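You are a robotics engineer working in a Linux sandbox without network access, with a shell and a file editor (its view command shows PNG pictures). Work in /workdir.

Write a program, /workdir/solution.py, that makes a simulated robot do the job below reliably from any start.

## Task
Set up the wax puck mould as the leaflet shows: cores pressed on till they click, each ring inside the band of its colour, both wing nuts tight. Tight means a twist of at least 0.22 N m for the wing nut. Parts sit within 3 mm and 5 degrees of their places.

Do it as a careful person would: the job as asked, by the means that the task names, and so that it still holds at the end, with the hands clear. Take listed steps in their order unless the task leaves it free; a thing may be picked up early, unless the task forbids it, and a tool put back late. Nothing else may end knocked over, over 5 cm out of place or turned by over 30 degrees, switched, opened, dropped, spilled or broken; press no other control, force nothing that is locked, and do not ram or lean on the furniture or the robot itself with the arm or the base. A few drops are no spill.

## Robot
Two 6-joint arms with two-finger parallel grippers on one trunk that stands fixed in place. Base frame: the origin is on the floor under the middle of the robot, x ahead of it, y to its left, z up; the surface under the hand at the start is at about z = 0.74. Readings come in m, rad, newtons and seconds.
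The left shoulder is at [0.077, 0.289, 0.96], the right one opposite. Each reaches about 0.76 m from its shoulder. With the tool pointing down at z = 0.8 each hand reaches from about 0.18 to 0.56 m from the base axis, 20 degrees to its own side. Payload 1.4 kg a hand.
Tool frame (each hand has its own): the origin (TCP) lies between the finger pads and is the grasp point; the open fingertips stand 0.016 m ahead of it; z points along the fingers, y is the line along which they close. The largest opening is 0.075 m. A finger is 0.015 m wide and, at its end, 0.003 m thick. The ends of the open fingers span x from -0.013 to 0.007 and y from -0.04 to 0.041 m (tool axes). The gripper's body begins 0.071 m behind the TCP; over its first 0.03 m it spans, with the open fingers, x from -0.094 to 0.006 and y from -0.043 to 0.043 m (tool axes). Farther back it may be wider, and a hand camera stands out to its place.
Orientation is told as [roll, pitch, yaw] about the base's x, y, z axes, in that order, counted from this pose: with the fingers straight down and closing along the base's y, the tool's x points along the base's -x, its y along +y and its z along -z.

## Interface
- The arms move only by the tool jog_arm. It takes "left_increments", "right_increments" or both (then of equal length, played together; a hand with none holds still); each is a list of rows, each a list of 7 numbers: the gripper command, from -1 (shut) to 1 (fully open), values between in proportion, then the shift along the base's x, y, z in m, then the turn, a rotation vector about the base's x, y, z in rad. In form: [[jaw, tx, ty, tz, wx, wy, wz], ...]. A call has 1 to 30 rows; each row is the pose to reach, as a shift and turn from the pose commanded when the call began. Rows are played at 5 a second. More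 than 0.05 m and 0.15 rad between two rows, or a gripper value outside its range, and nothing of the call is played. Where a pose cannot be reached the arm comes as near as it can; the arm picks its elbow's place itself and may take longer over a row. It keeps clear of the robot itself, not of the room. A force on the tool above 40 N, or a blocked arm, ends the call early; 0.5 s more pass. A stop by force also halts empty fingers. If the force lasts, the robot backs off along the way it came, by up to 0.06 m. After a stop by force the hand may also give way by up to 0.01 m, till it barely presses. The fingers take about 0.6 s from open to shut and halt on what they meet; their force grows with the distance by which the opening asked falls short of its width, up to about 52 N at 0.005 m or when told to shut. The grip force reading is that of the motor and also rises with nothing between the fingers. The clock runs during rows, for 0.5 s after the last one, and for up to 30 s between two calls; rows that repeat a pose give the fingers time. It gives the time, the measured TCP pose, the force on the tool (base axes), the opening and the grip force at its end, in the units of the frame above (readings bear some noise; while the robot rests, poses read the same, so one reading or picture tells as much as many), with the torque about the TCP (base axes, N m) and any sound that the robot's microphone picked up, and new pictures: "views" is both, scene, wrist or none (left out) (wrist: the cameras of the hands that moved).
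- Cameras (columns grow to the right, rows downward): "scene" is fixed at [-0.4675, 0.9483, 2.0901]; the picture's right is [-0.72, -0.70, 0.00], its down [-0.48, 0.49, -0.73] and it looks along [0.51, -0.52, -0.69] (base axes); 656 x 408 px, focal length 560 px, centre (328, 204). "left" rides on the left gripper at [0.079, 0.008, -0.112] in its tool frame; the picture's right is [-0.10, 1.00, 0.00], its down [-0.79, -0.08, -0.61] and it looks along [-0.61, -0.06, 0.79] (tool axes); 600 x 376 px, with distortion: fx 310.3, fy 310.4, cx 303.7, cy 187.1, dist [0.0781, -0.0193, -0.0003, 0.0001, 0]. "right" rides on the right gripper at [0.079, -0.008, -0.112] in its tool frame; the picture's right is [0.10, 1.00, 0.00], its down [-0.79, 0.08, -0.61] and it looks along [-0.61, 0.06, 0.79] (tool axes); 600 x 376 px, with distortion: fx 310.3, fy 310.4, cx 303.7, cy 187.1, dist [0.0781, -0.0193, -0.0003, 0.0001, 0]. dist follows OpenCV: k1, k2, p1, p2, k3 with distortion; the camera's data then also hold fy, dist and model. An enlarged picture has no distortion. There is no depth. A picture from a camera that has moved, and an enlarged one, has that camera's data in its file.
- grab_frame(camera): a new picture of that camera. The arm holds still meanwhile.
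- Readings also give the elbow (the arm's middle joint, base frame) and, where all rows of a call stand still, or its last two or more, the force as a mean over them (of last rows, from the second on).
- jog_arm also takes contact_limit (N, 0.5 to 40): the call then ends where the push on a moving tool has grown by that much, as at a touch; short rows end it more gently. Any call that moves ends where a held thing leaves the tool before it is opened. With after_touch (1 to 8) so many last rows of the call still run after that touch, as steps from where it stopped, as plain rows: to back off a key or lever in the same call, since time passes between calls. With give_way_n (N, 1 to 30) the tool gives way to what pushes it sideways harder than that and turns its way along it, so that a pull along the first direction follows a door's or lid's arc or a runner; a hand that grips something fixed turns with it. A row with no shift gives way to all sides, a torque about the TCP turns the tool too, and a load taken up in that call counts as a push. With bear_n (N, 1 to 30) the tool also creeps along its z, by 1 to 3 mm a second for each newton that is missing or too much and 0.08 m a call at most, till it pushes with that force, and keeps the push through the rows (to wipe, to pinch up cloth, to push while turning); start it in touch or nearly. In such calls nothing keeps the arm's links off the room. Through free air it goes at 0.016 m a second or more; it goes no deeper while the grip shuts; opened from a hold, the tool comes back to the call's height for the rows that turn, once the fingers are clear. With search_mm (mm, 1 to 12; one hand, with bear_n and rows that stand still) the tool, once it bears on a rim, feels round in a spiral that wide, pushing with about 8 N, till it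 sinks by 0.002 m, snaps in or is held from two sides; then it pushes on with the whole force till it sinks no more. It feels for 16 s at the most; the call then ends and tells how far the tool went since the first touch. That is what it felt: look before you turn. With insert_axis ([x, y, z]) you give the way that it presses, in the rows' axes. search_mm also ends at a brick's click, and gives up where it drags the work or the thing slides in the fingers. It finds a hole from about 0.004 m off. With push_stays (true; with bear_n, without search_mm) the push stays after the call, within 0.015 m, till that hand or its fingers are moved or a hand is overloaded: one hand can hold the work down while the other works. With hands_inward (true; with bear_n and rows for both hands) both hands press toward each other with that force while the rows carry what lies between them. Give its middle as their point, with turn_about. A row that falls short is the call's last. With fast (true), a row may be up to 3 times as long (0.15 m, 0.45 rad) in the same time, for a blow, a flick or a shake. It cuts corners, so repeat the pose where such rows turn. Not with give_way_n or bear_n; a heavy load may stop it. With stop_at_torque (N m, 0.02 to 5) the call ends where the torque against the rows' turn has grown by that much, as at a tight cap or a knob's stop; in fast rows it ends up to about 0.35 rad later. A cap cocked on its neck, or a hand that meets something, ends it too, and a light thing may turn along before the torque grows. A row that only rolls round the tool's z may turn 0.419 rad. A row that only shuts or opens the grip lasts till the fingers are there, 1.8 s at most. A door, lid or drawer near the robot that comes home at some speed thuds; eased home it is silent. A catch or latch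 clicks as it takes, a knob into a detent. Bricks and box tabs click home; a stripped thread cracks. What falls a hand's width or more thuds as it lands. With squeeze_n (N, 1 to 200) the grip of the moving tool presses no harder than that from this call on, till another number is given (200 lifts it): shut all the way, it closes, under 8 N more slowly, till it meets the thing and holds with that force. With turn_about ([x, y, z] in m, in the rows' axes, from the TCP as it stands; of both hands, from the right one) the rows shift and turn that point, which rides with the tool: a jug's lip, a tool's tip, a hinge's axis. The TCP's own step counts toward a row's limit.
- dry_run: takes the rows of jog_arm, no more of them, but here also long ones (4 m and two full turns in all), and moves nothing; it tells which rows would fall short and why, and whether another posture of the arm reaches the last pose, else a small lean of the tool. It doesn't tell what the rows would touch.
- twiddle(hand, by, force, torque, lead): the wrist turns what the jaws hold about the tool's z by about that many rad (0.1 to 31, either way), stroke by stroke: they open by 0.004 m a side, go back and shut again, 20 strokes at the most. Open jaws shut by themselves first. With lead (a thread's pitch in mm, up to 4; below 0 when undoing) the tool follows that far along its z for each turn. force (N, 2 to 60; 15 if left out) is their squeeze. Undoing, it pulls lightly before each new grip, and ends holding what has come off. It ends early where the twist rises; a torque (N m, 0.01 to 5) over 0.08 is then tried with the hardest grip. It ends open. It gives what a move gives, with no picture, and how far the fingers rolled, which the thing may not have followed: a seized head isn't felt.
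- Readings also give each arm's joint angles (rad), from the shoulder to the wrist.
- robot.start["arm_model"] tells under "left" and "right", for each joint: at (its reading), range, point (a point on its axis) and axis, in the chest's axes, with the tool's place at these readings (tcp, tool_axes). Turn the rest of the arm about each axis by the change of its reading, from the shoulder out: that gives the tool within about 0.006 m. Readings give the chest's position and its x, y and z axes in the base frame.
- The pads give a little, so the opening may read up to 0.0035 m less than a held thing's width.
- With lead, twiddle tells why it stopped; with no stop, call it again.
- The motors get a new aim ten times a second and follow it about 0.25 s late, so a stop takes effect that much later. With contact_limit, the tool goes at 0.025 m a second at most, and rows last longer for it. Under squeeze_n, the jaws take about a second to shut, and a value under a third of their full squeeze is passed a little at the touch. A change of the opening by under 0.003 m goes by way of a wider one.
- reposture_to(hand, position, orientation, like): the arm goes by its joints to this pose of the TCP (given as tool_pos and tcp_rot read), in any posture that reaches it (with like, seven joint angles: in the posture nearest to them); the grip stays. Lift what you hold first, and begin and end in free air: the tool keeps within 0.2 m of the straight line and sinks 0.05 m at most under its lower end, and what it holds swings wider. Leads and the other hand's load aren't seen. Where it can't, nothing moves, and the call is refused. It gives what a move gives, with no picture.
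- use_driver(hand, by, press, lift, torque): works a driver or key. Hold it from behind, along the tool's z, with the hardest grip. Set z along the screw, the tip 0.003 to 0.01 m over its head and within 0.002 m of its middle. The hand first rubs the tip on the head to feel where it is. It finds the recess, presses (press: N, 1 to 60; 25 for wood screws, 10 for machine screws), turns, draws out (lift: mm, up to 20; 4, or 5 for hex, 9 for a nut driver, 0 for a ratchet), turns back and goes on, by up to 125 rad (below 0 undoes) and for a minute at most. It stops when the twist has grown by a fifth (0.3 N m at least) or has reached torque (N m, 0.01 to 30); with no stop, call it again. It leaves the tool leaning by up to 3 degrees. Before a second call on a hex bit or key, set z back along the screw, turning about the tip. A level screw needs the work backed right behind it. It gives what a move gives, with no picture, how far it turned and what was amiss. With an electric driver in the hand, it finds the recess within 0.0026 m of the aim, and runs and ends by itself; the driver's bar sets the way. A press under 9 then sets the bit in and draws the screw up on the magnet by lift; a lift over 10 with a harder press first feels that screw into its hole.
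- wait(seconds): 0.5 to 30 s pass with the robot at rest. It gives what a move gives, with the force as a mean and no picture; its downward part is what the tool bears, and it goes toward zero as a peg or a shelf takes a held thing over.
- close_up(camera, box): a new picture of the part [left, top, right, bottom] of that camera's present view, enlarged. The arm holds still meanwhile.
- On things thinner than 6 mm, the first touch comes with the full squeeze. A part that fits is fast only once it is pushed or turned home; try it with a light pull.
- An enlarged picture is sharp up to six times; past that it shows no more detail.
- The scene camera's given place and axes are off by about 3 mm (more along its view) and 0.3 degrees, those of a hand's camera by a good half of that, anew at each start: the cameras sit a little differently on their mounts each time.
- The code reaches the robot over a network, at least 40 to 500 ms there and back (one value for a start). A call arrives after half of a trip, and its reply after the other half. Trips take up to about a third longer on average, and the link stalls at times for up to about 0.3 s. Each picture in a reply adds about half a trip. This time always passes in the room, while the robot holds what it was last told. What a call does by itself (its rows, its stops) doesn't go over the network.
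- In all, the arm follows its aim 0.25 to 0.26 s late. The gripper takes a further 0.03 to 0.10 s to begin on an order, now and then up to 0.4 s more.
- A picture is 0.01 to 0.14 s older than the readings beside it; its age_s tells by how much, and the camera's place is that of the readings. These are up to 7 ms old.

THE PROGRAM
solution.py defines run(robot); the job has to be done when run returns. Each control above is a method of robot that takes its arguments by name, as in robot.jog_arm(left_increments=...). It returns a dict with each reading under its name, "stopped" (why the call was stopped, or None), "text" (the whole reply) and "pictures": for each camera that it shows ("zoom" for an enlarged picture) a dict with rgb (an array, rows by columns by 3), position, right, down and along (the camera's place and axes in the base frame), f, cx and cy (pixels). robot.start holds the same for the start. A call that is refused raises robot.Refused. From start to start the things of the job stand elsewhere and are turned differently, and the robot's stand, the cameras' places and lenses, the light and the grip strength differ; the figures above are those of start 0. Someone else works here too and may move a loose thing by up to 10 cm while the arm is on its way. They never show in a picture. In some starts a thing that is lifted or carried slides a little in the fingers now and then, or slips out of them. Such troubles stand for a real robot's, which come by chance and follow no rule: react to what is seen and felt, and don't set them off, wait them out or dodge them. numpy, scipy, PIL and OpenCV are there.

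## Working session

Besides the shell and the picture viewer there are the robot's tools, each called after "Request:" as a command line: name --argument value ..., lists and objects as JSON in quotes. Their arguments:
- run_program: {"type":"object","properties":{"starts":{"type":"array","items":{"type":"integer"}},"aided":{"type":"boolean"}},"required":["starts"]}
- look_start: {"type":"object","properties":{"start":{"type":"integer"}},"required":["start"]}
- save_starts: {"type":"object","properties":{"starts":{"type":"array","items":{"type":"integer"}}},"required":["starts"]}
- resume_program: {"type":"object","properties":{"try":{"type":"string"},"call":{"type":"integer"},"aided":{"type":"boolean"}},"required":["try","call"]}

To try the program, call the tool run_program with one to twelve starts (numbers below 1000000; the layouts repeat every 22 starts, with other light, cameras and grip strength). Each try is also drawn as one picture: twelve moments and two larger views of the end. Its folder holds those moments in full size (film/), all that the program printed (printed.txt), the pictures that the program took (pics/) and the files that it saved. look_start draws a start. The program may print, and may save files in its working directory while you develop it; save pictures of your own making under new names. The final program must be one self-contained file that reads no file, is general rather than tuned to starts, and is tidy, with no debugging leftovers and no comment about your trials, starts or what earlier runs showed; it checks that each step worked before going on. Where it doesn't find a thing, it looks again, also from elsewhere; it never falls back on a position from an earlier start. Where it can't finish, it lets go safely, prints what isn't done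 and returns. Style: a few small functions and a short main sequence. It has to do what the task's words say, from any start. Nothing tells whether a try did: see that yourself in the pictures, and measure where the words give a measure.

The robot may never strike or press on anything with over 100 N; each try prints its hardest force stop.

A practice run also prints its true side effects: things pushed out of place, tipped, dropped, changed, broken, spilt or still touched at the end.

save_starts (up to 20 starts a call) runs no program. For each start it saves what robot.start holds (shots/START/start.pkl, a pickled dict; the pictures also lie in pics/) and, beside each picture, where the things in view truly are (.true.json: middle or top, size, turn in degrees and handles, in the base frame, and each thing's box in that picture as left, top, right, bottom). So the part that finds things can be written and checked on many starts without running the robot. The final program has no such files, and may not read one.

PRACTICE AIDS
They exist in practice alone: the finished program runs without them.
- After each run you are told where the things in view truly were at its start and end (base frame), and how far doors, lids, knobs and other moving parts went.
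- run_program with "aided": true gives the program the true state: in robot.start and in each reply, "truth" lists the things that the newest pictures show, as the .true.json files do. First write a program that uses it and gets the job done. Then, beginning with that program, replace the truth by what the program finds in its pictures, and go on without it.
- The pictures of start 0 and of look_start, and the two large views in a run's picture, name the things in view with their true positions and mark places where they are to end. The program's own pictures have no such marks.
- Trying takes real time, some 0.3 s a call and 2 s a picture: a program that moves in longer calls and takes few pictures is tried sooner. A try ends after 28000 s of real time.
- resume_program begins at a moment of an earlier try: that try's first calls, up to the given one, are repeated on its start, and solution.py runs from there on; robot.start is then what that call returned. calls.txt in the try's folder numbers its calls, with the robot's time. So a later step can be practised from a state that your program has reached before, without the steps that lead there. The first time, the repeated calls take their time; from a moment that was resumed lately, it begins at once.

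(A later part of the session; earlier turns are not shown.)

View /tmp/a.png

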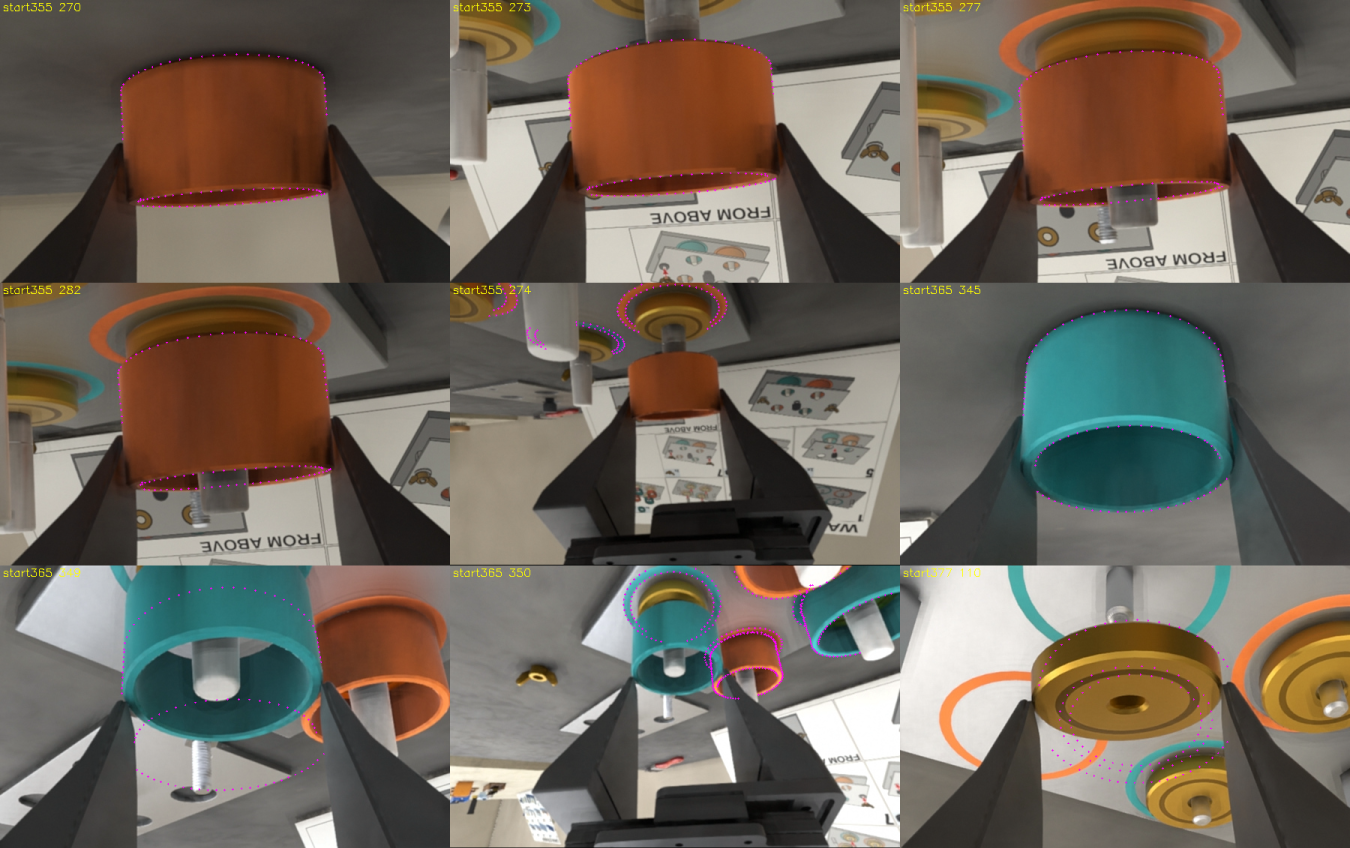

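```bash
cd /workdir; wc -l src/*; cat src/f_find.py
```

```text
  155 src/a_geo.py
  136 src/b_view.py
  191 src/c_parts.py
   93 src/c_sight.py
  167 src/d_arm.py
  189 src/e_plan.py
  190 src/f_find.py
  201 src/g_work.py
  123 src/h_nuts.py
   32 src/y_main.py
   53 src/z_dev.py
 1530 total


# ---------------------------------------------------------------- finding things

def doubt(across, upward, tilt, yaw):
    """How far a pose may be off, given in mm and rad."""
    return [across * MM, across * MM, upward * MM, tilt, tilt, yaw]


def overviews(bench, attempt):
    """Enlarged pictures that cover the table, taken from a little elsewhere at each attempt."""
    views, middle = [], 0 if bench.base is None else .4 * bench.base[1, 3]
    for arm in bench.arms:
        for x, y, lean in (.49, .265, .25), (.42, .335, .12), (.33, .265, .03), (.21, .31, 0):
            arm.opening = WIDE_OPEN
            arm.travel(shift([x, middle + (y - .06 * np.sin(2 * attempt)) * arm.side, 1.01]) @ hand_frame(0, lean))
            views += [arm.look(box) for box in ([0, 0, 310, 194], [290, 0, 600, 194])]
        arm.park()
    return views


def find_base(views, kind=BASE):
    """The base's pose, in a list that is empty if it is not found; it may also be told by the plate on it."""
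    found = [thing for view in views
             for thing in sightings(view, kind, [BASE_TOP + kind.seat], doubt(12, 12, .06, .06))]
    return [levelled(up(BASE_TOP - thing.pose[2, 3]) @ thing.pose) for thing in likeliest(found)[:1]]


def viewpoints(arm, base):
    """Tool poses within reach from which the hand's camera sees the base from all sides."""
    wishes = (0, .55, .24), (-.6, .4, .33), (-1.2, 0, .22), (0, -.15, .3), (.6, .1, .2), (1.2, .3, .3)
    steps = np.arange(25)
    for yaw, lean, distance in wishes:
        eyes = place_of(arm.mount) + np.outer(distance + .003 * steps, [-.42, 0, .91])
        frames = hand_frame(arm.bearing(base) + yaw * .95 ** steps, lean + .03 * steps)
        poses = shift(place_of(base)) @ frames @ shift(-eyes)
        poses[:, 2, 3] = np.maximum(poses[:, 2, 3], TRAVEL_HEIGHT)
        yield poses[np.argmax(arm.leeway(poses) > .006)]


def camera_mount(arm, view):
    """The camera's pose on the tool, from where it sees the open fingers."""
    fingers = locate(view, view.pose @ inv(arm.mounts_read[0]), finger_edges, doubt(2, 2, .002, .002))[0]
    return inv(fingers) @ view.pose


def calibrate(arm, base, slack):
    """Fits an arm's errors to views of the base, whose pose may be off by slack; returns the base's pose."""
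    def misfit(values):
        joints, seen, weights = map(np.array, zip(*sights))
        error, step = np.split(values * sizes, [-6])
        poses = true_tool_pose(arm.side, joints, error) @ arm.mount @ seen
        return np.r_[(step_between(nudged(base, step), poses)[:, None] @ weights).ravel(), values]

    sizes = np.r_[ERROR_SIZES, slack, slack, 0, 0, 0, 2 * slack]
    values, step, sights, mounts = 0 * sizes, np.zeros(6), [], []
    for pose in viewpoints(arm, base):
        arm.travel(pose)
        view = arm.look()
        seen = locate(view, nudged(base, step), band_edges, doubt(13, 13, .05, .05))[0]
        seen, share, information = locate(view, seen, band_edges, doubt(2, 4, .03, .03))
        mounts.append(camera_mount(arm, view))
        arm.mount = median_pose(mounts)
        if share > .55:
            covariance = inv(information) + np.diag(np.square(doubt(.5, .5, .001, .001)))
            sights.append((arm.joints + arm.lash, inv(view.pose) @ seen, np.linalg.cholesky(inv(covariance))))
            values = least_squares(misfit, values).x
            arm.error, step = np.split(values * sizes, [-6])
        debug('cal', round(share, 2), sights and round(norm(misfit(values)), 1))
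    debug(arm.error * 1000, step * 1000, step_between(arm.mount, np.array(mounts)) * 1000)
    arm.park()
    if len(sights) < 4 or norm(misfit(values)) > 15:
        arm.error = 0 * ERROR_SIZES
        raise Failed(f"the {arm.name} hand's views of the base don't agree")
    return nudged(base, step)


def get_bearings(bench, attempt):
    """Finds the base and calibrates both arms on it."""
    found = (not attempt and find_base(bench.first_views)) or find_base(overviews(bench, attempt))
    if not found:
        raise Failed("the base is not in sight")
    near, far = sorted(bench.arms, key=lambda arm: -arm.side * found[0][1, 3])
    bench.base = calibrate(far, calibrate(near, found[0], .05), 0)


def find_parts(bench, views, kind, mishap):
    """The loose parts of a kind; after a mishap they may have fallen anywhere."""
    wanted, feet = len(bench.free_seats(kind)), {kind.foot, TABLE if mishap else kind.foot}
    found = likeliest(thing for view in views for thing in sightings(view, kind, feet, doubt(2, 5, .01, .07))
                      if (abs(place_of(inv(bench.base) @ thing.pose))[:2] > [.115, .076]).any())
    known = [thing for thing in found if thing.score > kind.sure]
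    if mishap and kind is bench.open_steps()[0] and len(known) < wanted:
        known += [Thing(kind, bench.seat(kind, at)) for at in SEATS[kind] if (kind, at) in bench.fitted]
        found = likeliest(found + [thing for view in views for thing in fallen_sightings(view, kind, known)])
    debug(kind.name, [(round(t.score, 2), place_of(t.pose).round(3).tolist(), *[round(tilt_of(t.pose), 2)] * t.fallen) for t in found[:6]])
    return found[:wanted]


def take_stock(bench, attempt):
    """Looks over the table for all that is left to fit, and after a mishap for the base too."""
    views = overviews(bench, attempt)
    for base in find_base(views, BASE if bench.free_seats(PLATE) else PLATE) if attempt else []:
        if norm(place_of(base - bench.base)) < .12:
            bench.base = base @ turn(Z, np.pi * (base[:3, 0] @ bench.base[:3, 0] < 0))
    bench.loose = [thing for kind in bench.open_steps() for thing in find_parts(bench, views, kind, attempt > 0)]
    bench.board = bench.board or [[*place_of(thing.pose), .045] for thing in bench.loose if thing.kind is DISC]


def see(arm, kind, pose, unsure, edges=None, loose=False, least=.3):
    """A close look at a thing near a pose: where it is. A loose one is also sought at other tilts."""
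    def as_far_as_shown(seen, share, *_):
        return seen, share / max(view.shows(carried(seen, outline_of(edges, view, seen)[:, :3])).mean(), .6)

    edges, unsure = edges or kind.edges, [*unsure[:5], unsure[5] if kind.oblong else .03]
    for _ in range(2):                              # the arm may still sway at the first look
        view = arm.look_at(Thing(kind, pose).middle, 1.15 * max(kind.radius, kind.height / 2) + 3 * unsure[0])
        rough = locate(view, pose, edges, unsure)[0]
        seen, share = as_far_as_shown(*locate(view, rough, edges, np.minimum(unsure, doubt(1, 1, .02, .05))))
        if share > .5:
            break
    if loose and (share < kind.clear or tilt_of(pose) > .08):
        other, better = as_far_as_shown(*tumbled(view, kind, pose))
        afloat = tilt_of(pose) < .08 and kind.floor(other) > kind.floor(pose) + .008
        if better > max(weighed(kind, seen, share)[1] + .03, kind.sure) and not afloat:
            seen, share = other, better
    debug_fit(arm, kind.name, view, pose, seen, share, edges)
    if share < (.6 * kind.clear if loose else least):
        raise Failed(f"the {kind.name} is not where it was")
    return seen if kind.oblong else spun_like(seen, pose)


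def see_held(plan, held, least=.3):
    """Where a thing sits in the hand, given where it was last."""
    def edges(eye):
        outline = kind.edges(eye)
        x, y, z = carried(held, outline[:, :3]).T
        return outline[(abs(y) < plan.width / 2 - .0012) | (x > .009) | (z > .018) | (kind is PLATE)]

    arm, kind = plan.arm, plan.thing.kind
    seen = see(arm, kind, arm.pose @ held, doubt(2.5, 2.5, .04, .3 if kind is NUT else .05), edges, least=least)
    return inv(arm.pose) @ (seen if kind is PLATE else spun_like(seen, arm.pose @ held))


def mould_edges(fitted, eye):
    """The edges that tell where the base is: those of the plate once it is on, till then of the bands and rings."""
    def edges(kind, at):
        seat = np.array([*at, kind.seat])
        return kind.edges(eye - seat) + np.r_[seat, np.zeros(6)]

    if (PLATE, (0, 0)) in fitted:
        return edges(PLATE, (0, 0))
    outline = np.vstack([band_edges(eye)] + [edges(kind, at) for kind, at in fitted if kind in RINGS.values()])
    sight = eye - outline[:, :3]
    rays = outline[:, None, :3] + np.linspace(.003, .04, 12)[:, None] * (sight / sight[:, 2:])[:, None]
    parts = [(*at, kind.seat + kind.height, kind.radius) for kind, at in fitted]
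    return outline[clearance(rays, parts) > -MM] if parts else outline


def see_mould(bench, arm):
    """Brings the base's pose up to date, as this arm sees it from here."""
    def edges(eye):
        outline = mould_edges(bench.fitted, eye)
        return outline[view.shows(carried(bench.base, outline[:, :3])) | (np.arange(len(outline)) % 20 == 0)]

    view = arm.look()
    seen, share, _ = locate(view, bench.base, edges, doubt(3, 2, .005, .01))
    if share < .45:
        rough = locate(view, bench.base, edges, doubt(8, 2, .005, .06))[0]
        seen, share, _ = locate(view, rough, edges, doubt(3, 2, .005, .01))
    debug_fit(arm, 'mould', view, bench.base, seen, share, edges)
    if share < .25:
        raise Failed("the base is not where it was")
    bench.base = seen


def see_stud(bench, arm, at):
    """How far the top of a stud is from where the plate suggests (base's axes); checks that its washer is still on."""
    top = guess = bench.base @ shift([*at, .053])
    view, across = arm.look_at(place_of(top) - .007 * Z, .02), 1.2
    if (WASHER, at) in bench.fitted:
        washer, share, _ = locate(view, bench.seat(WASHER, at), washer_edges, doubt(across, .2, .001, .001))
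        debug_fit(arm, 'stud', view, bench.seat(WASHER, at), washer, share, washer_edges)
        if share < .38:
            bench.fitted.remove((WASHER, at))
            raise Failed("a washer is no longer on its stud")
        guess, across = washer @ up(WASHER.entry), .5
    seen, share, _ = locate(view, guess, stud_edges, doubt(across, .2, .001, .001))
    debug_fit(arm, 'stud', view, guess, seen, share, stud_edges)
    return place_of(inv(top) @ (seen if share > .55 else guess))
```

```bash
cd /workdir; cat src/g_work.py
```

```text
# ---------------------------------------------------------------- moving parts

GIVE = .0008                       # how far outward a held part gives when it bears on something


def approach(plan):
    """Brings the open hand over a thing and looks where it is; tells whether it lies as the plan expects."""
    arm, thing = plan.arm, plan.thing
    arm.opening = plan.opening
    arm.tried.append(plan.start @ plan.grasp)
    arm.travel(up(thing.kind.overlap + .022) @ plan.start @ plan.grasp)
    thing.pose = rested(see(arm, thing.kind, plan.start, doubt(5, 4, .01, .1), loose=True))
    return tilt_of(inv(plan.start) @ thing.pose) < .12 and norm(step_between(plan.start, thing.pose)[3:]) < .3


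def straddle(plan):
    """Lowers the open fingers till a thing is seen to be well between them; returns the pose that they aim at."""
    arm, thing, kind, drift = plan.arm, plan.thing, plan.thing.kind, np.zeros(3)
    feeling = kind.tips < MM                        # the fingertips feel for what it lies on
    arm.settle(up(kind.overlap + .005) @ thing.pose @ plan.grasp, 2 * MM)
    for leniency in 1, 1, 1, 1.2, 1.4, 1.6:
        tool = shift(drift) @ rested(thing.pose) @ plan.grasp
        arm.settle(up(.003) @ tool, MM)
        if feeling:
            arm.push(tool, [0, 1.5])
        else:
            arm.lower(tool)
        thing.pose = see(arm, kind, rested(thing.pose), doubt(1, 1, .005, .03))
        miss, bite = place_of(plan.grasp @ inv(arm.pose) @ thing.pose), kind.bite(inv(thing.pose) @ arm.pose)
        debug('  grasp miss', np.r_[miss, bite] * 1000)
        if bite > MM and (abs(miss) / leniency < [.0015, .003, max(.002, kind.tips / 3)]).all():
            return tool
        drift += .5 * feeling * thing.pose[:3, :3] @ miss * [1, 1, 0]
    raise Failed(f"the hand does not get round the {kind.name}")


def pick(bench, plan):
    """Grips a thing and lifts it; returns where it sits in the hand."""
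    arm, kind, tool = plan.arm, plan.thing.kind, straddle(plan)
    held = inv(arm.pose) @ plan.thing.pose
    arm.grip(0, kind.squeeze)
    if not arm.holds(plan.width):
        raise Failed(f"the {kind.name} is not in the hand")
    bench.carrying, held = plan, shift(-Thing(kind, held).middle * Y) @ held @ turn(Z, plan.askew)
    with suppress(Failed):
        held = see_held(plan, held)
    arm.push(up([0, .03]) @ tool, [-kind.weight], held, .01)
    arm.aim = None
    return held


def let_go(bench, plan):
    arm, bench.carrying = plan.arm, None
    arm.grip(plan.width + .012)
    arm.aim = None
    clear = up(plan.thing.kind.height + .012) @ arm.pose
    arm.go(clear, shift(-.04 * clear[:3, 2] * [1, 1, 0]) @ clear, pace=.012)


def put_down(bench, plan, spot, held):
    arm, kind = plan.arm, plan.thing.kind
    arm.travel(up(.025) @ spot @ inv(held))
    with suppress(Failed):
        held = see_held(plan, held)
    arm.go(up(.008) @ spot @ inv(held))
    arm.push(spot @ inv(held), [0, kind.weight + 1.5, kind.weight + .5], held)
    let_go(bench, plan)
    plan.thing.pose = rested(see(arm, kind, spot, doubt(3, 3, .01, .1), loose=True))


def peck(arm, kind, aim, held, force):
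    """Touches a held part down on its guide with a slight wiggle; returns its pose, less the guide's height."""
    heights = kind.entry + np.array([1.5, -3.5, -3.5, -3.5, -3.5]) * MM
    arm.push(up(heights) @ aim @ inv(held), [-1.5] + 4 * [force], held, .005, [0, 0, 1.5, -1.5, 0])
    return up(-kind.entry) @ arm.pose @ held


def hover(bench, plan, held):
    """Brings a held part just over its seat; returns that seat's pose on the base, and the hold."""
    arm, kind, on_base = plan.arm, plan.thing.kind, inv(bench.base) @ plan.end
    arm.travel(up(kind.entry + .03 - .018 * plan.lean) @ plan.end @ inv(held))
    held = see_held(plan, held)
    if kind is not PLATE:
        see_mould(bench, arm)
    if plan.at in STUDS:
        on_base = shift(see_stud(bench, arm, plan.at)) @ on_base
    arm.go(up(kind.entry + .006) @ bench.base @ on_base @ inv(held), pace=.005)
    return on_base, held


def slip_on(bench, plan, on_base, held):
    """Feels a held part onto its guide, in a widening spiral; returns the pose to press it to, and the hold."""
    arm, kind, drift = plan.arm, plan.thing.kind, np.zeros(3)
    for k in range(30):
        if k % 3 == 1:
            with suppress(Failed):                  # down here other parts may hide it, so only a clear view counts
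                held = see_held(plan, held, least=.9 * kind.clear)
            if kind is not PLATE:
                see_mould(bench, arm)
        spiral = kind.play * np.sqrt(max(k - 2, 0)) * turn(Z, 2.4 * k)[:3, 0] * [1 + plan.lean ** 2 / 2, 1, 1]
        spot = shift(turn(Z, arm.joints[0])[:3, :3] @ (spiral - GIVE * X)) @ bench.base @ on_base
        miss = place_of(peck(arm, kind, shift(drift) @ spot, held, 1.5 + k / 20) - spot)
        debug('  peck', k, *[(turn(Z, -arm.bearing(spot))[:3, :3] @ v * 1000).round(1) for v in (place_of(spot - bench.base @ on_base), miss + place_of(spot - bench.base @ on_base))])
        if norm(miss[:2]) > .01 or miss[2] < -kind.entry - .004 or not arm.holds(plan.width):
            break                                   # it went down beside its guide, or is gone
        if miss[2] < -.003:
            return shift(drift) @ spot, held
        drift -= .6 * miss * [1, 1, 0]
    raise Failed(f"the {kind.name} does not go on")


def press_home(arm, kind, aim, held):
    """Presses a held part down to its seat: a core till it clicks, a nut with a first twist."""
    arm.push(aim @ inv(held), [1, kind.weight + 1.5], held)
    if kind is CORE:                                # it stays pressed till it is let go, lest the click come undone
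        for force in 3.5, 5, 7, 11, 15:
            if not arm.clicked:
                with suppress(Failed):
                    arm.push(aim @ inv(held), [force], held, .01)
                arm.push(aim @ inv(held), [1.8], held, .004)
        return
    if kind is NUT:
        turning = [arm.station(aim @ turn(Z, -angle) @ inv(held)) for angle in SPINS[1:FIRST_TWIST + 1]]
        arm.play(arm.way(turning + arm.strain(held, -2 * Z), .01), True)
        aim = aim @ turn(Z, -SPINS[FIRST_TWIST])
    debug('  pressed', step_between(aim, arm.pose @ held) * 1000)
    arm.push(aim @ inv(held), [kind.weight + .3], held, .012)


def check_seated(bench, arm, thing, at):
    """Looks whether a part sits in its place, and if so counts it as fitted."""
    kind = thing.kind
    if kind is not PLATE:
        see_mould(bench, arm)
    off = inv(bench.seat(kind, at)) @ see(arm, kind, thing.pose, doubt(1.5, 2, .02, 1 if kind is NUT else .02))
    debug('  seated', place_of(off) * 1000, round(tilt_of(off), 3))
    if max(norm(off[:2, 3]), off[2, 3]) > .004 or tilt_of(off) > .08:
        raise Failed(f"the {kind.name} does not sit in its place")
    bench.loose.remove(thing)
    bench.fitted.append((kind, at))
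    for arm in bench.arms:
        arm.tried = []


def move(bench, plan):
    """Carries out a plan and checks the outcome. If the thing lies otherwise than planned for, that is only noted."""
    if np.isinf(plan.cost):
        raise Failed("a part or its place is out of reach")
    arm, thing, kind = plan.arm, plan.thing, plan.thing.kind
    debug('MOVE', kind.name, arm.name, plan.at, 'cost %.1f lean %.2f' % (plan.cost, plan.lean), place_of(plan.start), '#%d' % (len(arm.robot.LOG) - 1))
    bench.arms[arm.side > 0].park()
    if kind is PLATE and plan.at and not thing.fallen:              # once held, it hides the base from the camera
        on_base = inv(bench.base) @ plan.end
        arm.travel(up(.03) @ plan.end @ plan.grasp @ shift(.05 * plan.lean * (X - Z)))
        see_mould(bench, arm)
        plan.end = bench.base @ on_base
    if not approach(plan):
        return
    for at in bench.free_seats(kind):
        if kind is not CORE and norm(place_of(thing.pose - bench.seat(kind, at))[:2]) < .008:
            with suppress(Failed):
                return check_seated(bench, arm, thing, at)
    held = pick(bench, plan)
    if not plan.at:
        return put_down(bench, plan, plan.end, held)
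    aim, held = slip_on(bench, plan, *hover(bench, plan, held))
    bench.carrying = None
    press_home(arm, kind, aim, held)
    let_go(bench, plan)
    thing.pose, thing.fallen = bench.seat(kind, plan.at), True
    if kind is not CORE or arm.clicked:             # a core that isn't fast is taken up again
        check_seated(bench, arm, thing, plan.at)


def free_hands(bench):
    """Puts back what a hand still holds and draws both hands back."""
    plan, bench.carrying = bench.carrying, None
    if plan and plan.arm.holds(plan.width):
        put_down(bench, plan, plan.start, inv(plan.grasp))
    for arm in bench.arms:
        if arm.opening < .025:
            arm.grip(max(arm.read("finger_gap") + .012, .028))
        arm.park()


def make_room(bench):
    """Brings out any part that the earlier steps would shut in."""
    for thing in bench.loose:
        if shut_in(bench, thing):
            spots = free_spots(bench, thing)[:4]
            move(bench, cheapest(best_plan(bench, thing, bench.cylinders(thing), spot) for spot in spots))


def assemble(bench):
    for _ in range(40):
        if not bench.open_steps():
            return
        move(bench, next_move(bench, bench.open_steps()[0]))
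    raise Failed("the parts keep ending up out of their places")
```

```bash
cd /workdir; cat src/a_geo.py src/b_view.py src/c_parts.py
```

```text
"""Sets up the wax puck mould: discs, cores, rings, clamp plate, washers, wing nuts."""
from contextlib import suppress
from dataclasses import dataclass, replace
from functools import lru_cache
from itertools import product
from typing import Callable

import cv2
import numpy as np
from scipy.ndimage import gaussian_filter1d, maximum_filter
from scipy.optimize import least_squares, linear_sum_assignment
from scipy.spatial.transform import Rotation

MM = 0.001
TABLE = 0.74
X, Y, Z = np.eye(3)
inv, norm = np.linalg.inv, np.linalg.norm


class Failed(Exception):
    """A step did not work."""


# ---------------------------------------------------------------- poses (4 x 4, stackable)

def shift(v):
    v = np.asarray(v, float)
    pose = np.tile(np.eye(4), v.shape[:-1] + (1, 1))
    pose[..., :3, 3] = v
    return pose


def up(height):
    return shift(np.multiply.outer(height, Z))


def turn(axis, angle=1.0):
    v = np.asarray(angle, float)[..., None] * axis
    pose = shift(0 * v)
    pose[..., :3, :3] = Rotation.from_rotvec(v.reshape(-1, 3)).as_matrix().reshape(v.shape + (3,))
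    return pose


def place_of(pose):
    return pose[..., :3, 3]


def yaw_of(pose):
    return np.arctan2(pose[..., 1, 0], pose[..., 0, 0])


def tilt_of(pose):
    return np.arccos(np.clip(pose[..., 2, 2], -1, 1))


def carried(pose, points):
    return points @ pose[..., :3, :3].swapaxes(-1, -2) + pose[..., None, :3, 3]


def nudged(pose, step):
    """The pose shifted by step[:3] and turned about its own origin by step[3:]."""
    return shift(place_of(pose) + step[..., :3]) @ turn(step[..., 3:]) @ shift(-place_of(pose)) @ pose


def step_between(start, end):
    spin = Rotation.from_matrix(end[..., :3, :3] @ start[..., :3, :3].swapaxes(-1, -2))
    return np.concatenate([place_of(end) - place_of(start), spin.as_rotvec()], -1)


def median_pose(poses):
    return nudged(poses[0], np.median(step_between(poses[0], np.array(poses)), 0))


def levelled(pose):
    return shift(place_of(pose)) @ turn(Z, yaw_of(pose))


def rested(pose):
    """The pose, set level if it nearly is."""
    return levelled(pose) if tilt_of(pose) < .08 else pose


def spun_like(pose, other):
    """The pose, turned about its own z to face like the other."""
    return pose @ turn(Z, -yaw_of(inv(other) @ pose))


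def wrapped(angle, period=2 * np.pi):
    return (angle + period / 2) % period - period / 2


def grid(*axes):
    return np.stack(np.meshgrid(*axes, indexing="ij"), -1).reshape(-1, len(axes))


def spread(half, step):
    return np.arange(-int(half / step), int(half / step) + 1) * step


# ---------------------------------------------------------------- the arms' geometry

AXES = np.array([Z, Y, Y, Y, X, Z])
LINKS = np.array([[.02, 0, 0], [0, 0, .264], [.245, 0, .06], [0, 0, -.074], [0, 0, 0], [-.044, 0, -.1663]])
DOWN = turn(Y, np.pi)
JOINT_RANGES = np.array([[-2.5, -1.5, -2, -3, -1.5, -2.05], [2.5, 2.05, 1.45, -.035, 1.5, 2.05]])
STIFFNESS = np.array([80, 80, 80, 10, 10, 10])
ELBOW_MARGIN = .007                # the readings of a fully stretched arm are unsteady
BACKLASH = np.array([.0017, 0, 0, 0, .0004, .0004])


def shoulder(side):
    return np.array([.06, .3 * side, .96])


def tool_pose(side, joints):
    pose = shift(shoulder(side))
    for k in range(6):
        pose = pose @ turn(AXES[k], joints[..., k]) @ shift(LINKS[k])
    return pose @ DOWN


def joints_for(side, pose):
    """The joint angles for a tool pose, and how much farther the arm may still stretch."""
    flange = shift(-shoulder(side)) @ pose @ DOWN @ shift(-LINKS[5])
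    wrist = place_of(flange)
    swing = np.arctan2(wrist[..., 1], wrist[..., 0])
    m = turn(Z, -swing) @ flange
    pitch = np.arctan2(m[..., 0, 2], m[..., 2, 2])
    out = norm(wrist[..., :2], axis=-1) - LINKS[0, 0] - LINKS[3, 2] * np.sin(pitch)
    up = wrist[..., 2] - LINKS[3, 2] * np.cos(pitch)
    upper, fore, span = norm(LINKS[1]), norm(LINKS[2]), np.hypot(out, up)
    bend = np.arccos(np.clip((span ** 2 - upper ** 2 - fore ** 2) / (2 * upper * fore), -1, 1))
    lift = np.arctan2(out, up) - np.arctan2(fore * np.sin(bend), upper + fore * np.cos(bend))
    elbow = bend - np.arctan2(LINKS[2, 0], LINKS[2, 2])
    return np.stack([swing, lift, elbow, pitch - lift - elbow, -np.arcsin(np.clip(m[..., 1, 2], -1, 1)),
                     np.arctan2(m[..., 1, 0], m[..., 1, 1])], -1), upper + fore - span - ELBOW_MARGIN


# How far off the readings may be: arm mount, joint zeros, sag under gravity.
ERROR_SIZES = np.r_[[.008] * 3, .02, .02, .002, [.03] * 6, .03, .05, .12]


def true_tool_pose(side, joints, error):
    pitches = np.cumsum(joints[..., 1:4], -1)
    levers = np.sin(pitches + [0, 1.33, 0]) * [.42, .25, -.07]
    true = joints + error[6:12]
    true[..., 1:4] += error[12:15] * np.cumsum(levers[..., ::-1], -1)[..., ::-1]
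    mount = shift(shoulder(side))
    return nudged(mount, error[:6]) @ inv(mount) @ tool_pose(side, true)


def hand_frame(yaw, lean):
    """The tool's axes when it faces along yaw, fingertips leaning ahead, and closes level."""
    return turn(Z, yaw) @ turn(Y, -np.asarray(lean)) @ DOWN


# ---------------------------------------------------------------- seeing

class View:
    """A picture with its lens and the camera's pose."""

    def __init__(self, picture):
        self.rgb = picture["rgb"].astype(np.float32)
        self.focal = np.array([picture["f"], picture.get("fy", picture["f"])])
        self.centre = np.array([picture["cx"], picture["cy"]]) - 0.5
        self.lens = picture.get("dist", [0] * 5)
        axes = np.array([picture["right"], picture["down"], picture["along"]]).T
        self.pose = shift(picture["position"]) @ turn(Rotation.from_matrix(axes).as_rotvec())
        self.size = np.array(self.rgb.shape[1::-1])

    def pixels(self, points):
        local = (points - place_of(self.pose)) @ self.pose[:3, :3]
        flat = np.clip(local[..., :2] / np.maximum(local[..., 2:], 1e-4), -9, 9)
        r2 = np.minimum(flat[..., :1] ** 2 + flat[..., 1:] ** 2, 2)
        k1, k2, p1, p2, k3 = self.lens
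        slant = np.array([p2, p1])
        bent = flat * (1 + r2 * (k1 + r2 * (k2 + r2 * k3)) + 2 * (flat @ slant)[..., None]) + r2 * slant
        return bent * self.focal + self.centre

    def shows(self, points):
        return (abs(self.pixels(points) / self.size - .5) < .5).all(-1)

    def pixel_size(self, point):
        return max((point - place_of(self.pose)) @ self.pose[:3, 2], .02) / self.focal[0]


def sample(image, pixels, outside=np.nan):
    flat = pixels.reshape(-1, 2).astype(np.float32)
    block = np.resize(flat, (len(flat) // 1024 + 1, 1024, 2))
    values = cv2.remap(image, block, None, cv2.INTER_LINEAR, borderValue=(outside,) * 4)
    return values.reshape((-1,) + image.shape[2:])[:len(flat)].reshape(pixels.shape[:-1] + image.shape[2:])


# An outline has a row for each edge point: place, direction, and the change of colour across it (0 if unknown).

def circle(radius, height, count=40, at=(0, 0), inward=(0, 0, 0)):
    angle = np.linspace(0, 2 * np.pi, count, endpoint=False)
    out = np.c_[np.cos(angle), np.sin(angle), 0 * angle]
    return np.c_[out * radius + [*at, height], np.cross(Z, out), np.tile(inward, (count, 1))]


def line(start, end, count, leftward=(0, 0, 0)):
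    along = np.subtract(end, start)
    points = start + along * (np.arange(count)[:, None] + .5) / count
    return np.c_[points, np.tile(along / norm(along), (count, 1)), np.tile(leftward, (count, 1))]


def drawn(view, pose, outline):
    """Where an outline falls in the picture, and the normals to it there."""
    at = view.pixels(carried(pose, outline[:, :3]))
    along = view.pixels(carried(pose, outline[:, :3] + 1e-4 * outline[:, 3:6])) - at
    return at, along[..., ::-1] * [1, -1] / (lengths(along)[..., None] + 1e-12)


def lengths(vectors):
    return np.sqrt(vectors ** 2 @ np.ones(vectors.shape[-1]))


def edge_strength(slope, colour):
    known = lengths(colour)
    signed = np.maximum((slope * colour) @ np.ones(3), 0) / np.maximum(known, 1e-6)
    return np.nan_to_num(np.where(known > 0, signed, lengths(slope)))


@lru_cache(4)
def gradients(view, blur):
    soft = cv2.GaussianBlur(view.rgb, (0, 0), blur)
    return [cv2.Sobel(soft, -1, *way, scale=2.5 * blur / 8) for way in ((1, 0), (0, 1))]


def edge_scores(view, poses, outline, blur, contrast=12):
    """For each pose, how much of the outline lies on edges of the picture, from 0 to 1."""
    at, normal = drawn(view, poses, outline)
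    across, down = (sample(gradient, at, 0) for gradient in gradients(view, round(blur, 1)))
    strength = edge_strength(across * normal[..., :1] + down * normal[..., 1:], outline[:, 6:])
    askew = lengths(across * normal[..., 1:] - down * normal[..., :1])
    strength = np.maximum(strength - askew, 0)
    return (strength / (strength + contrast)).mean(-1)


def nearest_edges(view, pose, outline, reach):
    """For each point of the outline, the distance (pixels) to the likeliest edge and that edge's weight."""
    at, normal = drawn(view, pose, outline)
    offsets = spread(reach + 4, .5)
    profile = sample(view.rgb, at[:, None] + offsets[:, None] * normal[:, None])
    strength = edge_strength(gaussian_filter1d(profile, 2, axis=1, order=1) * 7, outline[:, None, 6:])
    before, middle, after = strength[:, 4:-6], strength[:, 5:-5], strength[:, 6:-4]
    weight = (middle > before) * (middle >= after) * (before * after > 0) * middle ** 2 / (middle ** 2 + 15 ** 2)
    best = np.arange(len(at)), (weight * middle ** .3 * np.exp(-(offsets[5:-5] / reach) ** 2)).argmax(1)
    fine = (after - before)[best] / np.maximum((2 * middle - before - after)[best], 1e-6) / 4
    return offsets[5:-5][best[1]] + np.clip(fine, -1, 1), weight[best]


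def fit_pose(view, pose, outline, doubt, reach, expected=None):
    """Pulls an outline onto the picture's edges: the pose, the share that lies on edges, the information matrix."""
    expected = pose if expected is None else expected
    prior = np.diag(1 / np.square(doubt))
    for reach in np.geomspace(max(reach / view.pixel_size(place_of(pose)), 2), 1.5, 6):
        offsets, weight = nearest_edges(view, pose, outline, reach)
        at, normal = drawn(view, pose, outline)
        slopes = ((drawn(view, nudged(pose, 1e-5 * np.eye(6)), outline)[0] - at) * normal).sum(-1).T / 1e-5
        step, drift = np.zeros(6), step_between(expected, pose)
        for scale in np.geomspace(reach, reach / 3, 5):
            trust = weight / (1 + ((offsets - slopes @ step) / scale) ** 2) ** 2 / scale ** 2
            information = slopes.T @ (slopes * trust[:, None])
            step = np.linalg.solve(information + prior, slopes.T @ (trust * offsets) - prior @ drift)
        pose = nudged(pose, step)
    return pose, np.mean((abs(offsets - slopes @ step) < 1) * (weight > .2)), information


def outline_of(edges, view, pose):
    return edges(place_of(inv(pose) @ view.pose))


def locate(view, guesses, edges, doubt):
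    """Searches around a pose, or around several, for a thing's edges, then fits them; returns what fit_pose does."""
    guesses, doubt = guesses.reshape(-1, 4, 4), np.array(doubt)
    sight, size = place_of(guesses[0] - view.pose), view.pixel_size(place_of(guesses[0]))
    single = len(guesses) == 1
    step = max(doubt[0] / (5 if single else 2.5), 1.5 * size, .4 * MM)
    cells = grid(spread(2.5 * doubt[0], step), spread(2.5 * doubt[0], step), spread(2 * doubt[2], 1.9 * doubt[2]))
    steps = cells @ np.vstack([view.pose[:3, :2].T if doubt[0] <= doubt[2] else [X, Y], sight / norm(sight)])
    found = []
    for guess, spin in product(guesses, turn(Z, spread(min(2 * doubt[5], np.pi / 2) * single, .08))):
        poses = shift(steps) @ guess @ spin
        scores = edge_scores(view, poses, outline_of(edges, view, guess @ spin)[::2], max(step / size / 1.5, 1))
        scores -= .004 * ((steps / doubt[:3]) ** 2).sum(1)
        found.append((scores.max(), poses[scores.argmax()], guess))
    best = sorted(found, key=lambda row: -row[0])[:len(guesses) // 25 + 1]
    fits = [fit_pose(view, pose, outline_of(edges, view, pose), doubt, 2 * step, guess) for _, pose, guess in best]
    return max(fits, key=lambda fit: fit[1])


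# ---------------------------------------------------------------- the things
# A part's origin is the middle of its foot, the base's is the middle of its top.

BASE_TOP = TABLE + .014
PINS = {(.041, .04): "orange", (-.041, -.04): "orange", (.041, -.04): "teal", (-.041, .04): "teal"}
STUDS = [(.098, 0), (-.098, 0)]
DYES = {"orange": np.array([1, -.1, -.9]), "teal": np.array([-1, .5, .5])}
DARKER = -np.ones(3)
PAD_CORNERS = np.array([(-31, 0, -12), (-7.5, 0, 16), (6.3, 0, 16), (6.3, 0, -12)]) * MM        # in the tool's frame
PAD = np.linspace(PAD_CORNERS[:-1], PAD_CORNERS[1:], 50).reshape(-1, 3)


def lathed(eye, profile, at=(0, 0), count=64, creases=False):
    """The silhouette of a turned shape, given as (radius, height) corners in mm, and perhaps its near creases."""
    profile, eye = np.array(profile) * MM, eye - [*at, 0]
    around, edges = circle(1, 0, count)[:, :3] @ eye, []
    fronts = [(around - r0) * (z1 - z0) < (eye[2] - z0) * (r1 - r0) for (r0, z0), (r1, z1) in zip(profile, profile[1:])]
    for corner, before, after in zip(profile[1:], fronts, fronts[1:]):
        edges.append(circle(*corner, count, at)[(before != after) | (before & creases)])
    for (r0, z0), (r1, z1) in zip(profile, profile[1:]):
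        if z0 - z1 > 3 * MM:
            half = np.arccos(np.clip((r0 + (r1 - r0) * (eye[2] - z0) / (z1 - z0)) / norm(eye[:2]), -1, 1))
            for out in turn(Z, np.arctan2(eye[1], eye[0]) + np.array([-half, half]))[:, :3, 0]:
                edges.append(line(r0 * out + [*at, z0], r1 * out + [*at, z1], int((z0 - z1) / .0017)))
    return np.vstack(edges)


def band_edges(eye):
    return np.vstack([circle(radius, .0002, 48, at, sign * DYES[colour])
                      for at, colour in PINS.items() for radius, sign in ((.02845, -1), (.03293, 1))])


def disc_edges(eye):
    return np.vstack([circle(.01794, .009, inward=DARKER), circle(.01549, .009, inward=-DARKER),
                      lathed(eye, [(0, 9), (22.7, 9), (23.7, 8), (23.7, 1), (22.7, 0), (0, 0)])])


def core_edges(eye):
    return lathed(eye, [(0, 40), (6, 40), (6.5, 39.3), (7.5, 10), (7.5, .5), (7, 0), (0, 0)])


def ring_edges(eye):
    return lathed(eye, [(24.2, 9), (24.2, 30.2), (25, 31), (27.2, 31), (28, 30.2), (28, .8), (27.2, 0), (0, 0)])


def plate_edges(eye):
    corners = np.array([[.112, .07, .005], [-.112, .07, .005], [-.112, -.07, .005], [.112, -.07, .005]])
    return np.vstack([line(corners[k - 1], corners[k], 24, -DARKER) for k in range(4)]
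                     + [lathed(eye, [(30, .3), (17.37, .3), (17.37, 5), (30, 5)], at, 40) for at in PINS])


def washer_edges(eye):
    rim = lathed(eye, [(0, 5), (10.6, 5), (11, 4.6), (11, .4), (10.6, 0), (0, 0)], creases=True)
    hole = lathed(eye, [(9, 0), (5, 0), (4.6, .4), (4.6, 4.6), (5, 5), (9, 5)], count=40, creases=True)
    mouth = hole[:, :2] + eye[:2] / eye[2] * np.maximum(.0046 - hole[:, 2:3], 0)
    return np.vstack([rim, hole[norm(mouth, axis=1) < .00505]])


def wing_edges(eye, end):
    corners = np.insert([(8, 2.7), (15, 6.3), (18.8, 14.7), (19.1, 16.3), (18.5, 17.9), (17.2, 19), (15.5, 19.25),
                         (13.8, 18.5), (8, 12)], 1, 0, 1) * [end * MM, 0, MM]
    fronts = end * (np.cross(Y, np.diff(corners, axis=0)) * (eye - corners[1:])).sum(1) > 0
    return ([line(a + side * Y, b + side * Y, int(norm(b - a) / MM))
             for a, b, front in zip(corners, corners[1:], fronts)
             for side in (.0016, -.0016) if front != (eye[1] / side > 1)]
            + [line(corner - MM * Y, corner + MM * Y, 8) for corner in corners[1:-1][fronts[1:] != fronts[:-1]]])


def nut_edges(eye):
    hub = lathed(eye, [(4.4, 8), (4.4, 10.7), (4.9, 11.2), (7.5, 11.2), (8, 10.7), (8, .5), (7.5, 0), (0, 0)])
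    return np.vstack([hub[abs(hub[:, 1]) > .002], *wing_edges(eye, 1), *wing_edges(eye, -1)])


def stud_edges(eye):
    """The top of a stud, with the origin in the middle of its end."""
    return np.vstack([circle(.00296, 0), lathed(eye, [(2.96, 0), (3.9, -1), (3.9, -11)], count=40)])


def finger_edges(eye):
    """The silhouette of the open fingers in their own hand's camera (tool frame)."""
    chains = ([(-51.3, 39.5, -38), (-30.8, 38.5, -12), (-11.8, 37.5, 9)], [(7, 37.6, 17.9), (7, 38.6, 17.9)],
              [(7, 39.9, 9), (7, 43.4, -12), (7, 48.9, -26), (7, 59.1, -50)])
    return np.vstack([line(*(np.array(ends) * [MM, side * MM, MM]), 10, -side * DARKER)
                      for side in (1, -1) for chain in chains for ends in zip(chain, chain[1:])])


@dataclass(eq=False)
class Kind:
    """A sort of thing."""
    name: str
    edges: Callable                # its outline as seen from a given point
    marks: list                    # circles (tint, radius, height, weight, middle) on which it shows or lacks a tint
    radius: float
    height: float
    width: float = 0               # between the pads
    tips: float = 0                # height of the fingertips over its foot
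    seat: float = 0                # height of its place over the base
    entry: float = 0               # height over that place at which it meets what guides it
    play: float = .5 * MM          # how far off it still slips on
    weight: float = 0
    squeeze: float = 40
    foot: float = TABLE
    oblong: bool = False
    topple: float = 2.1            # how far it may end tilted after a fall
    sure: float = .6               # the score of a sighting beyond doubt
    clear: float = .8              # the share of its outline that a close look should find
    bulk: list = None              # upright cylinders (x, y, radius, top) that enclose it

    @property
    def overlap(self):
        """How far the fingers go down beside it."""
        return max(self.height - self.tips, .012)

    def grasp(self, yaw, lean, short):
        """The tool's pose on the thing, the fingertips' lowest corner just behind its middle, or short of that."""
        behind = (np.clip(1.5 / np.tan(lean + 1e-6), 2, 7.5) * MM + short)[:, None]
        return turn(Z, yaw) @ shift(self.tips * Z - behind * X) @ hand_frame(0, lean) @ shift([-.0075, 0, -.016])

    def side_grasp(self, yaw, lean):
        """The tool's pose on the thing when it lies on its side, with the fingertips' lowest corner past its axis."""
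        corner = np.outer(np.sign(lean) * min(self.width / 2 - MM, .007), X) + max(.62 * self.height, .016) * Z
        from_corner = np.outer(.0075 * np.sign(lean) * np.clip(3 * np.cos(lean), -1, 1), X) - .016 * Z
        return turn(Z, yaw) @ shift(corner) @ hand_frame(0, lean) @ shift(from_corner)

    def bite(self, grasps):
        """How far the pads reach to both sides of its middle, below its top; with none they would squeeze it out."""
        pad = carried(grasps, PAD)
        along, below = (pad * np.cross(grasps[..., None, :3, 1], Z)).sum(-1), pad[..., 2] < self.height - .0005
        return np.minimum(*(np.where(below, way * along, -self.radius).max(-1) for way in (1, -1)))

    def floor(self, pose):
        """The height of its lowest point."""
        return pose[2, 3] + min(pose[2, 2], 0) * self.height - self.width / 2 * np.sin(tilt_of(pose))


def marks(tint, *circles, at=((0, 0),)):
    return [(tint, radius * MM, height * MM, weight, middle) for radius, height, weight in circles for middle in at]


def slab(top):
    return [(x, y, .05, top) for x in (-.077, 0, .077) for y in (-.037, .037)]


BASE = Kind("base", band_edges,
            [m for at, tint in PINS.items() for m in marks(tint, (30.7, 0, .4), (20, 0, -.2), (39, 0, -.2), at=[at])],
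            .13, 0, foot=BASE_TOP, oblong=True,
            bulk=slab(0) + [(*at, .004, .019) for at in PINS] + [(*at, .008, .053) for at in STUDS])
DISC = Kind("disc", disc_edges, marks("brass", (21, 9, .5), (11, 9, .5), (33, 7, -.7)),
            .024, .009, width=.047, tips=.0015, entry=.019, weight=1.3, foot=TABLE + .018)
CORE = Kind("core", core_edges, marks("light", (3, 40, .4), (3, 23, .4), (3, 8, .4), (30, 20, -1.2)),
            .0075, .04, width=.0145, tips=.014, seat=.009, entry=.01)
RINGS = {tint: Kind(f"{tint} ring", ring_edges, marks(tint, (26, 30, .5), (26, 8, .5), (48, 15, -1)),
                    .028, .031, width=.056, tips=.011, entry=.009, squeeze=30) for tint in DYES}
PLATE = Kind("clamp plate", plate_edges,
             marks("light", (25, 5, .2), (11, 5, -.4), at=PINS)
             + marks("light", (10, 5, .2), at=grid([-.098, .098], [-.055, .055])),
             .13, .033, width=.024, tips=.011, seat=.031, entry=.022, play=.0018, weight=4, squeeze=200, oblong=True,
             topple=.45, sure=.2, clear=.6, bulk=slab(.005) + [(0, 0, .012, .033)])
WASHER = Kind("washer", washer_edges,
              marks("light", (2.5, 4, -.7), (11, 2, -.7), (21, 2, 1.4)) + marks("brass", (6, 10, -2)),
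              .011, .005, width=.022, tips=.0005, seat=.036, entry=.017, squeeze=30, topple=.5, sure=.45, clear=.55)
NUT = Kind("wing nut", nut_edges,
           marks("brass", (6, 10, .6), (27, 10, -1)) + marks("brass", (1, 14, .3), at=[(-.014, 0), (.014, 0)])
           + marks("brass", (1, 10, -.3), at=[(0, -.017), (0, .017)]),
           .019, .02, width=.016, tips=.0005, seat=.0485, entry=.0045, oblong=True, topple=2.4, sure=.5, clear=.6)

# The leaflet's steps: each kind of part, and where on the base it goes.
SEATS = {DISC: list(PINS), CORE: list(PINS), **{RINGS[tint]: [at for at in PINS if PINS[at] == tint] for tint in DYES},
         PLATE: [(0, 0)], WASHER: STUDS, NUT: STUDS}


@dataclass(eq=False)
class Thing:
    kind: Kind
    pose: np.ndarray
    score: float = 0
    fallen: bool = False

    @property
    def middle(self):
        return place_of(self.pose @ up(self.kind.height / 2))

    @property
    def lying(self):
        return tilt_of(self.pose) > 1

    def bulk(self):
        shape = np.array(self.kind.bulk or [(0, 0, self.kind.radius, self.kind.height)])
        return np.c_[carried(self.pose, shape[:, [0, 1, 3]]), shape[:, 2]]
```

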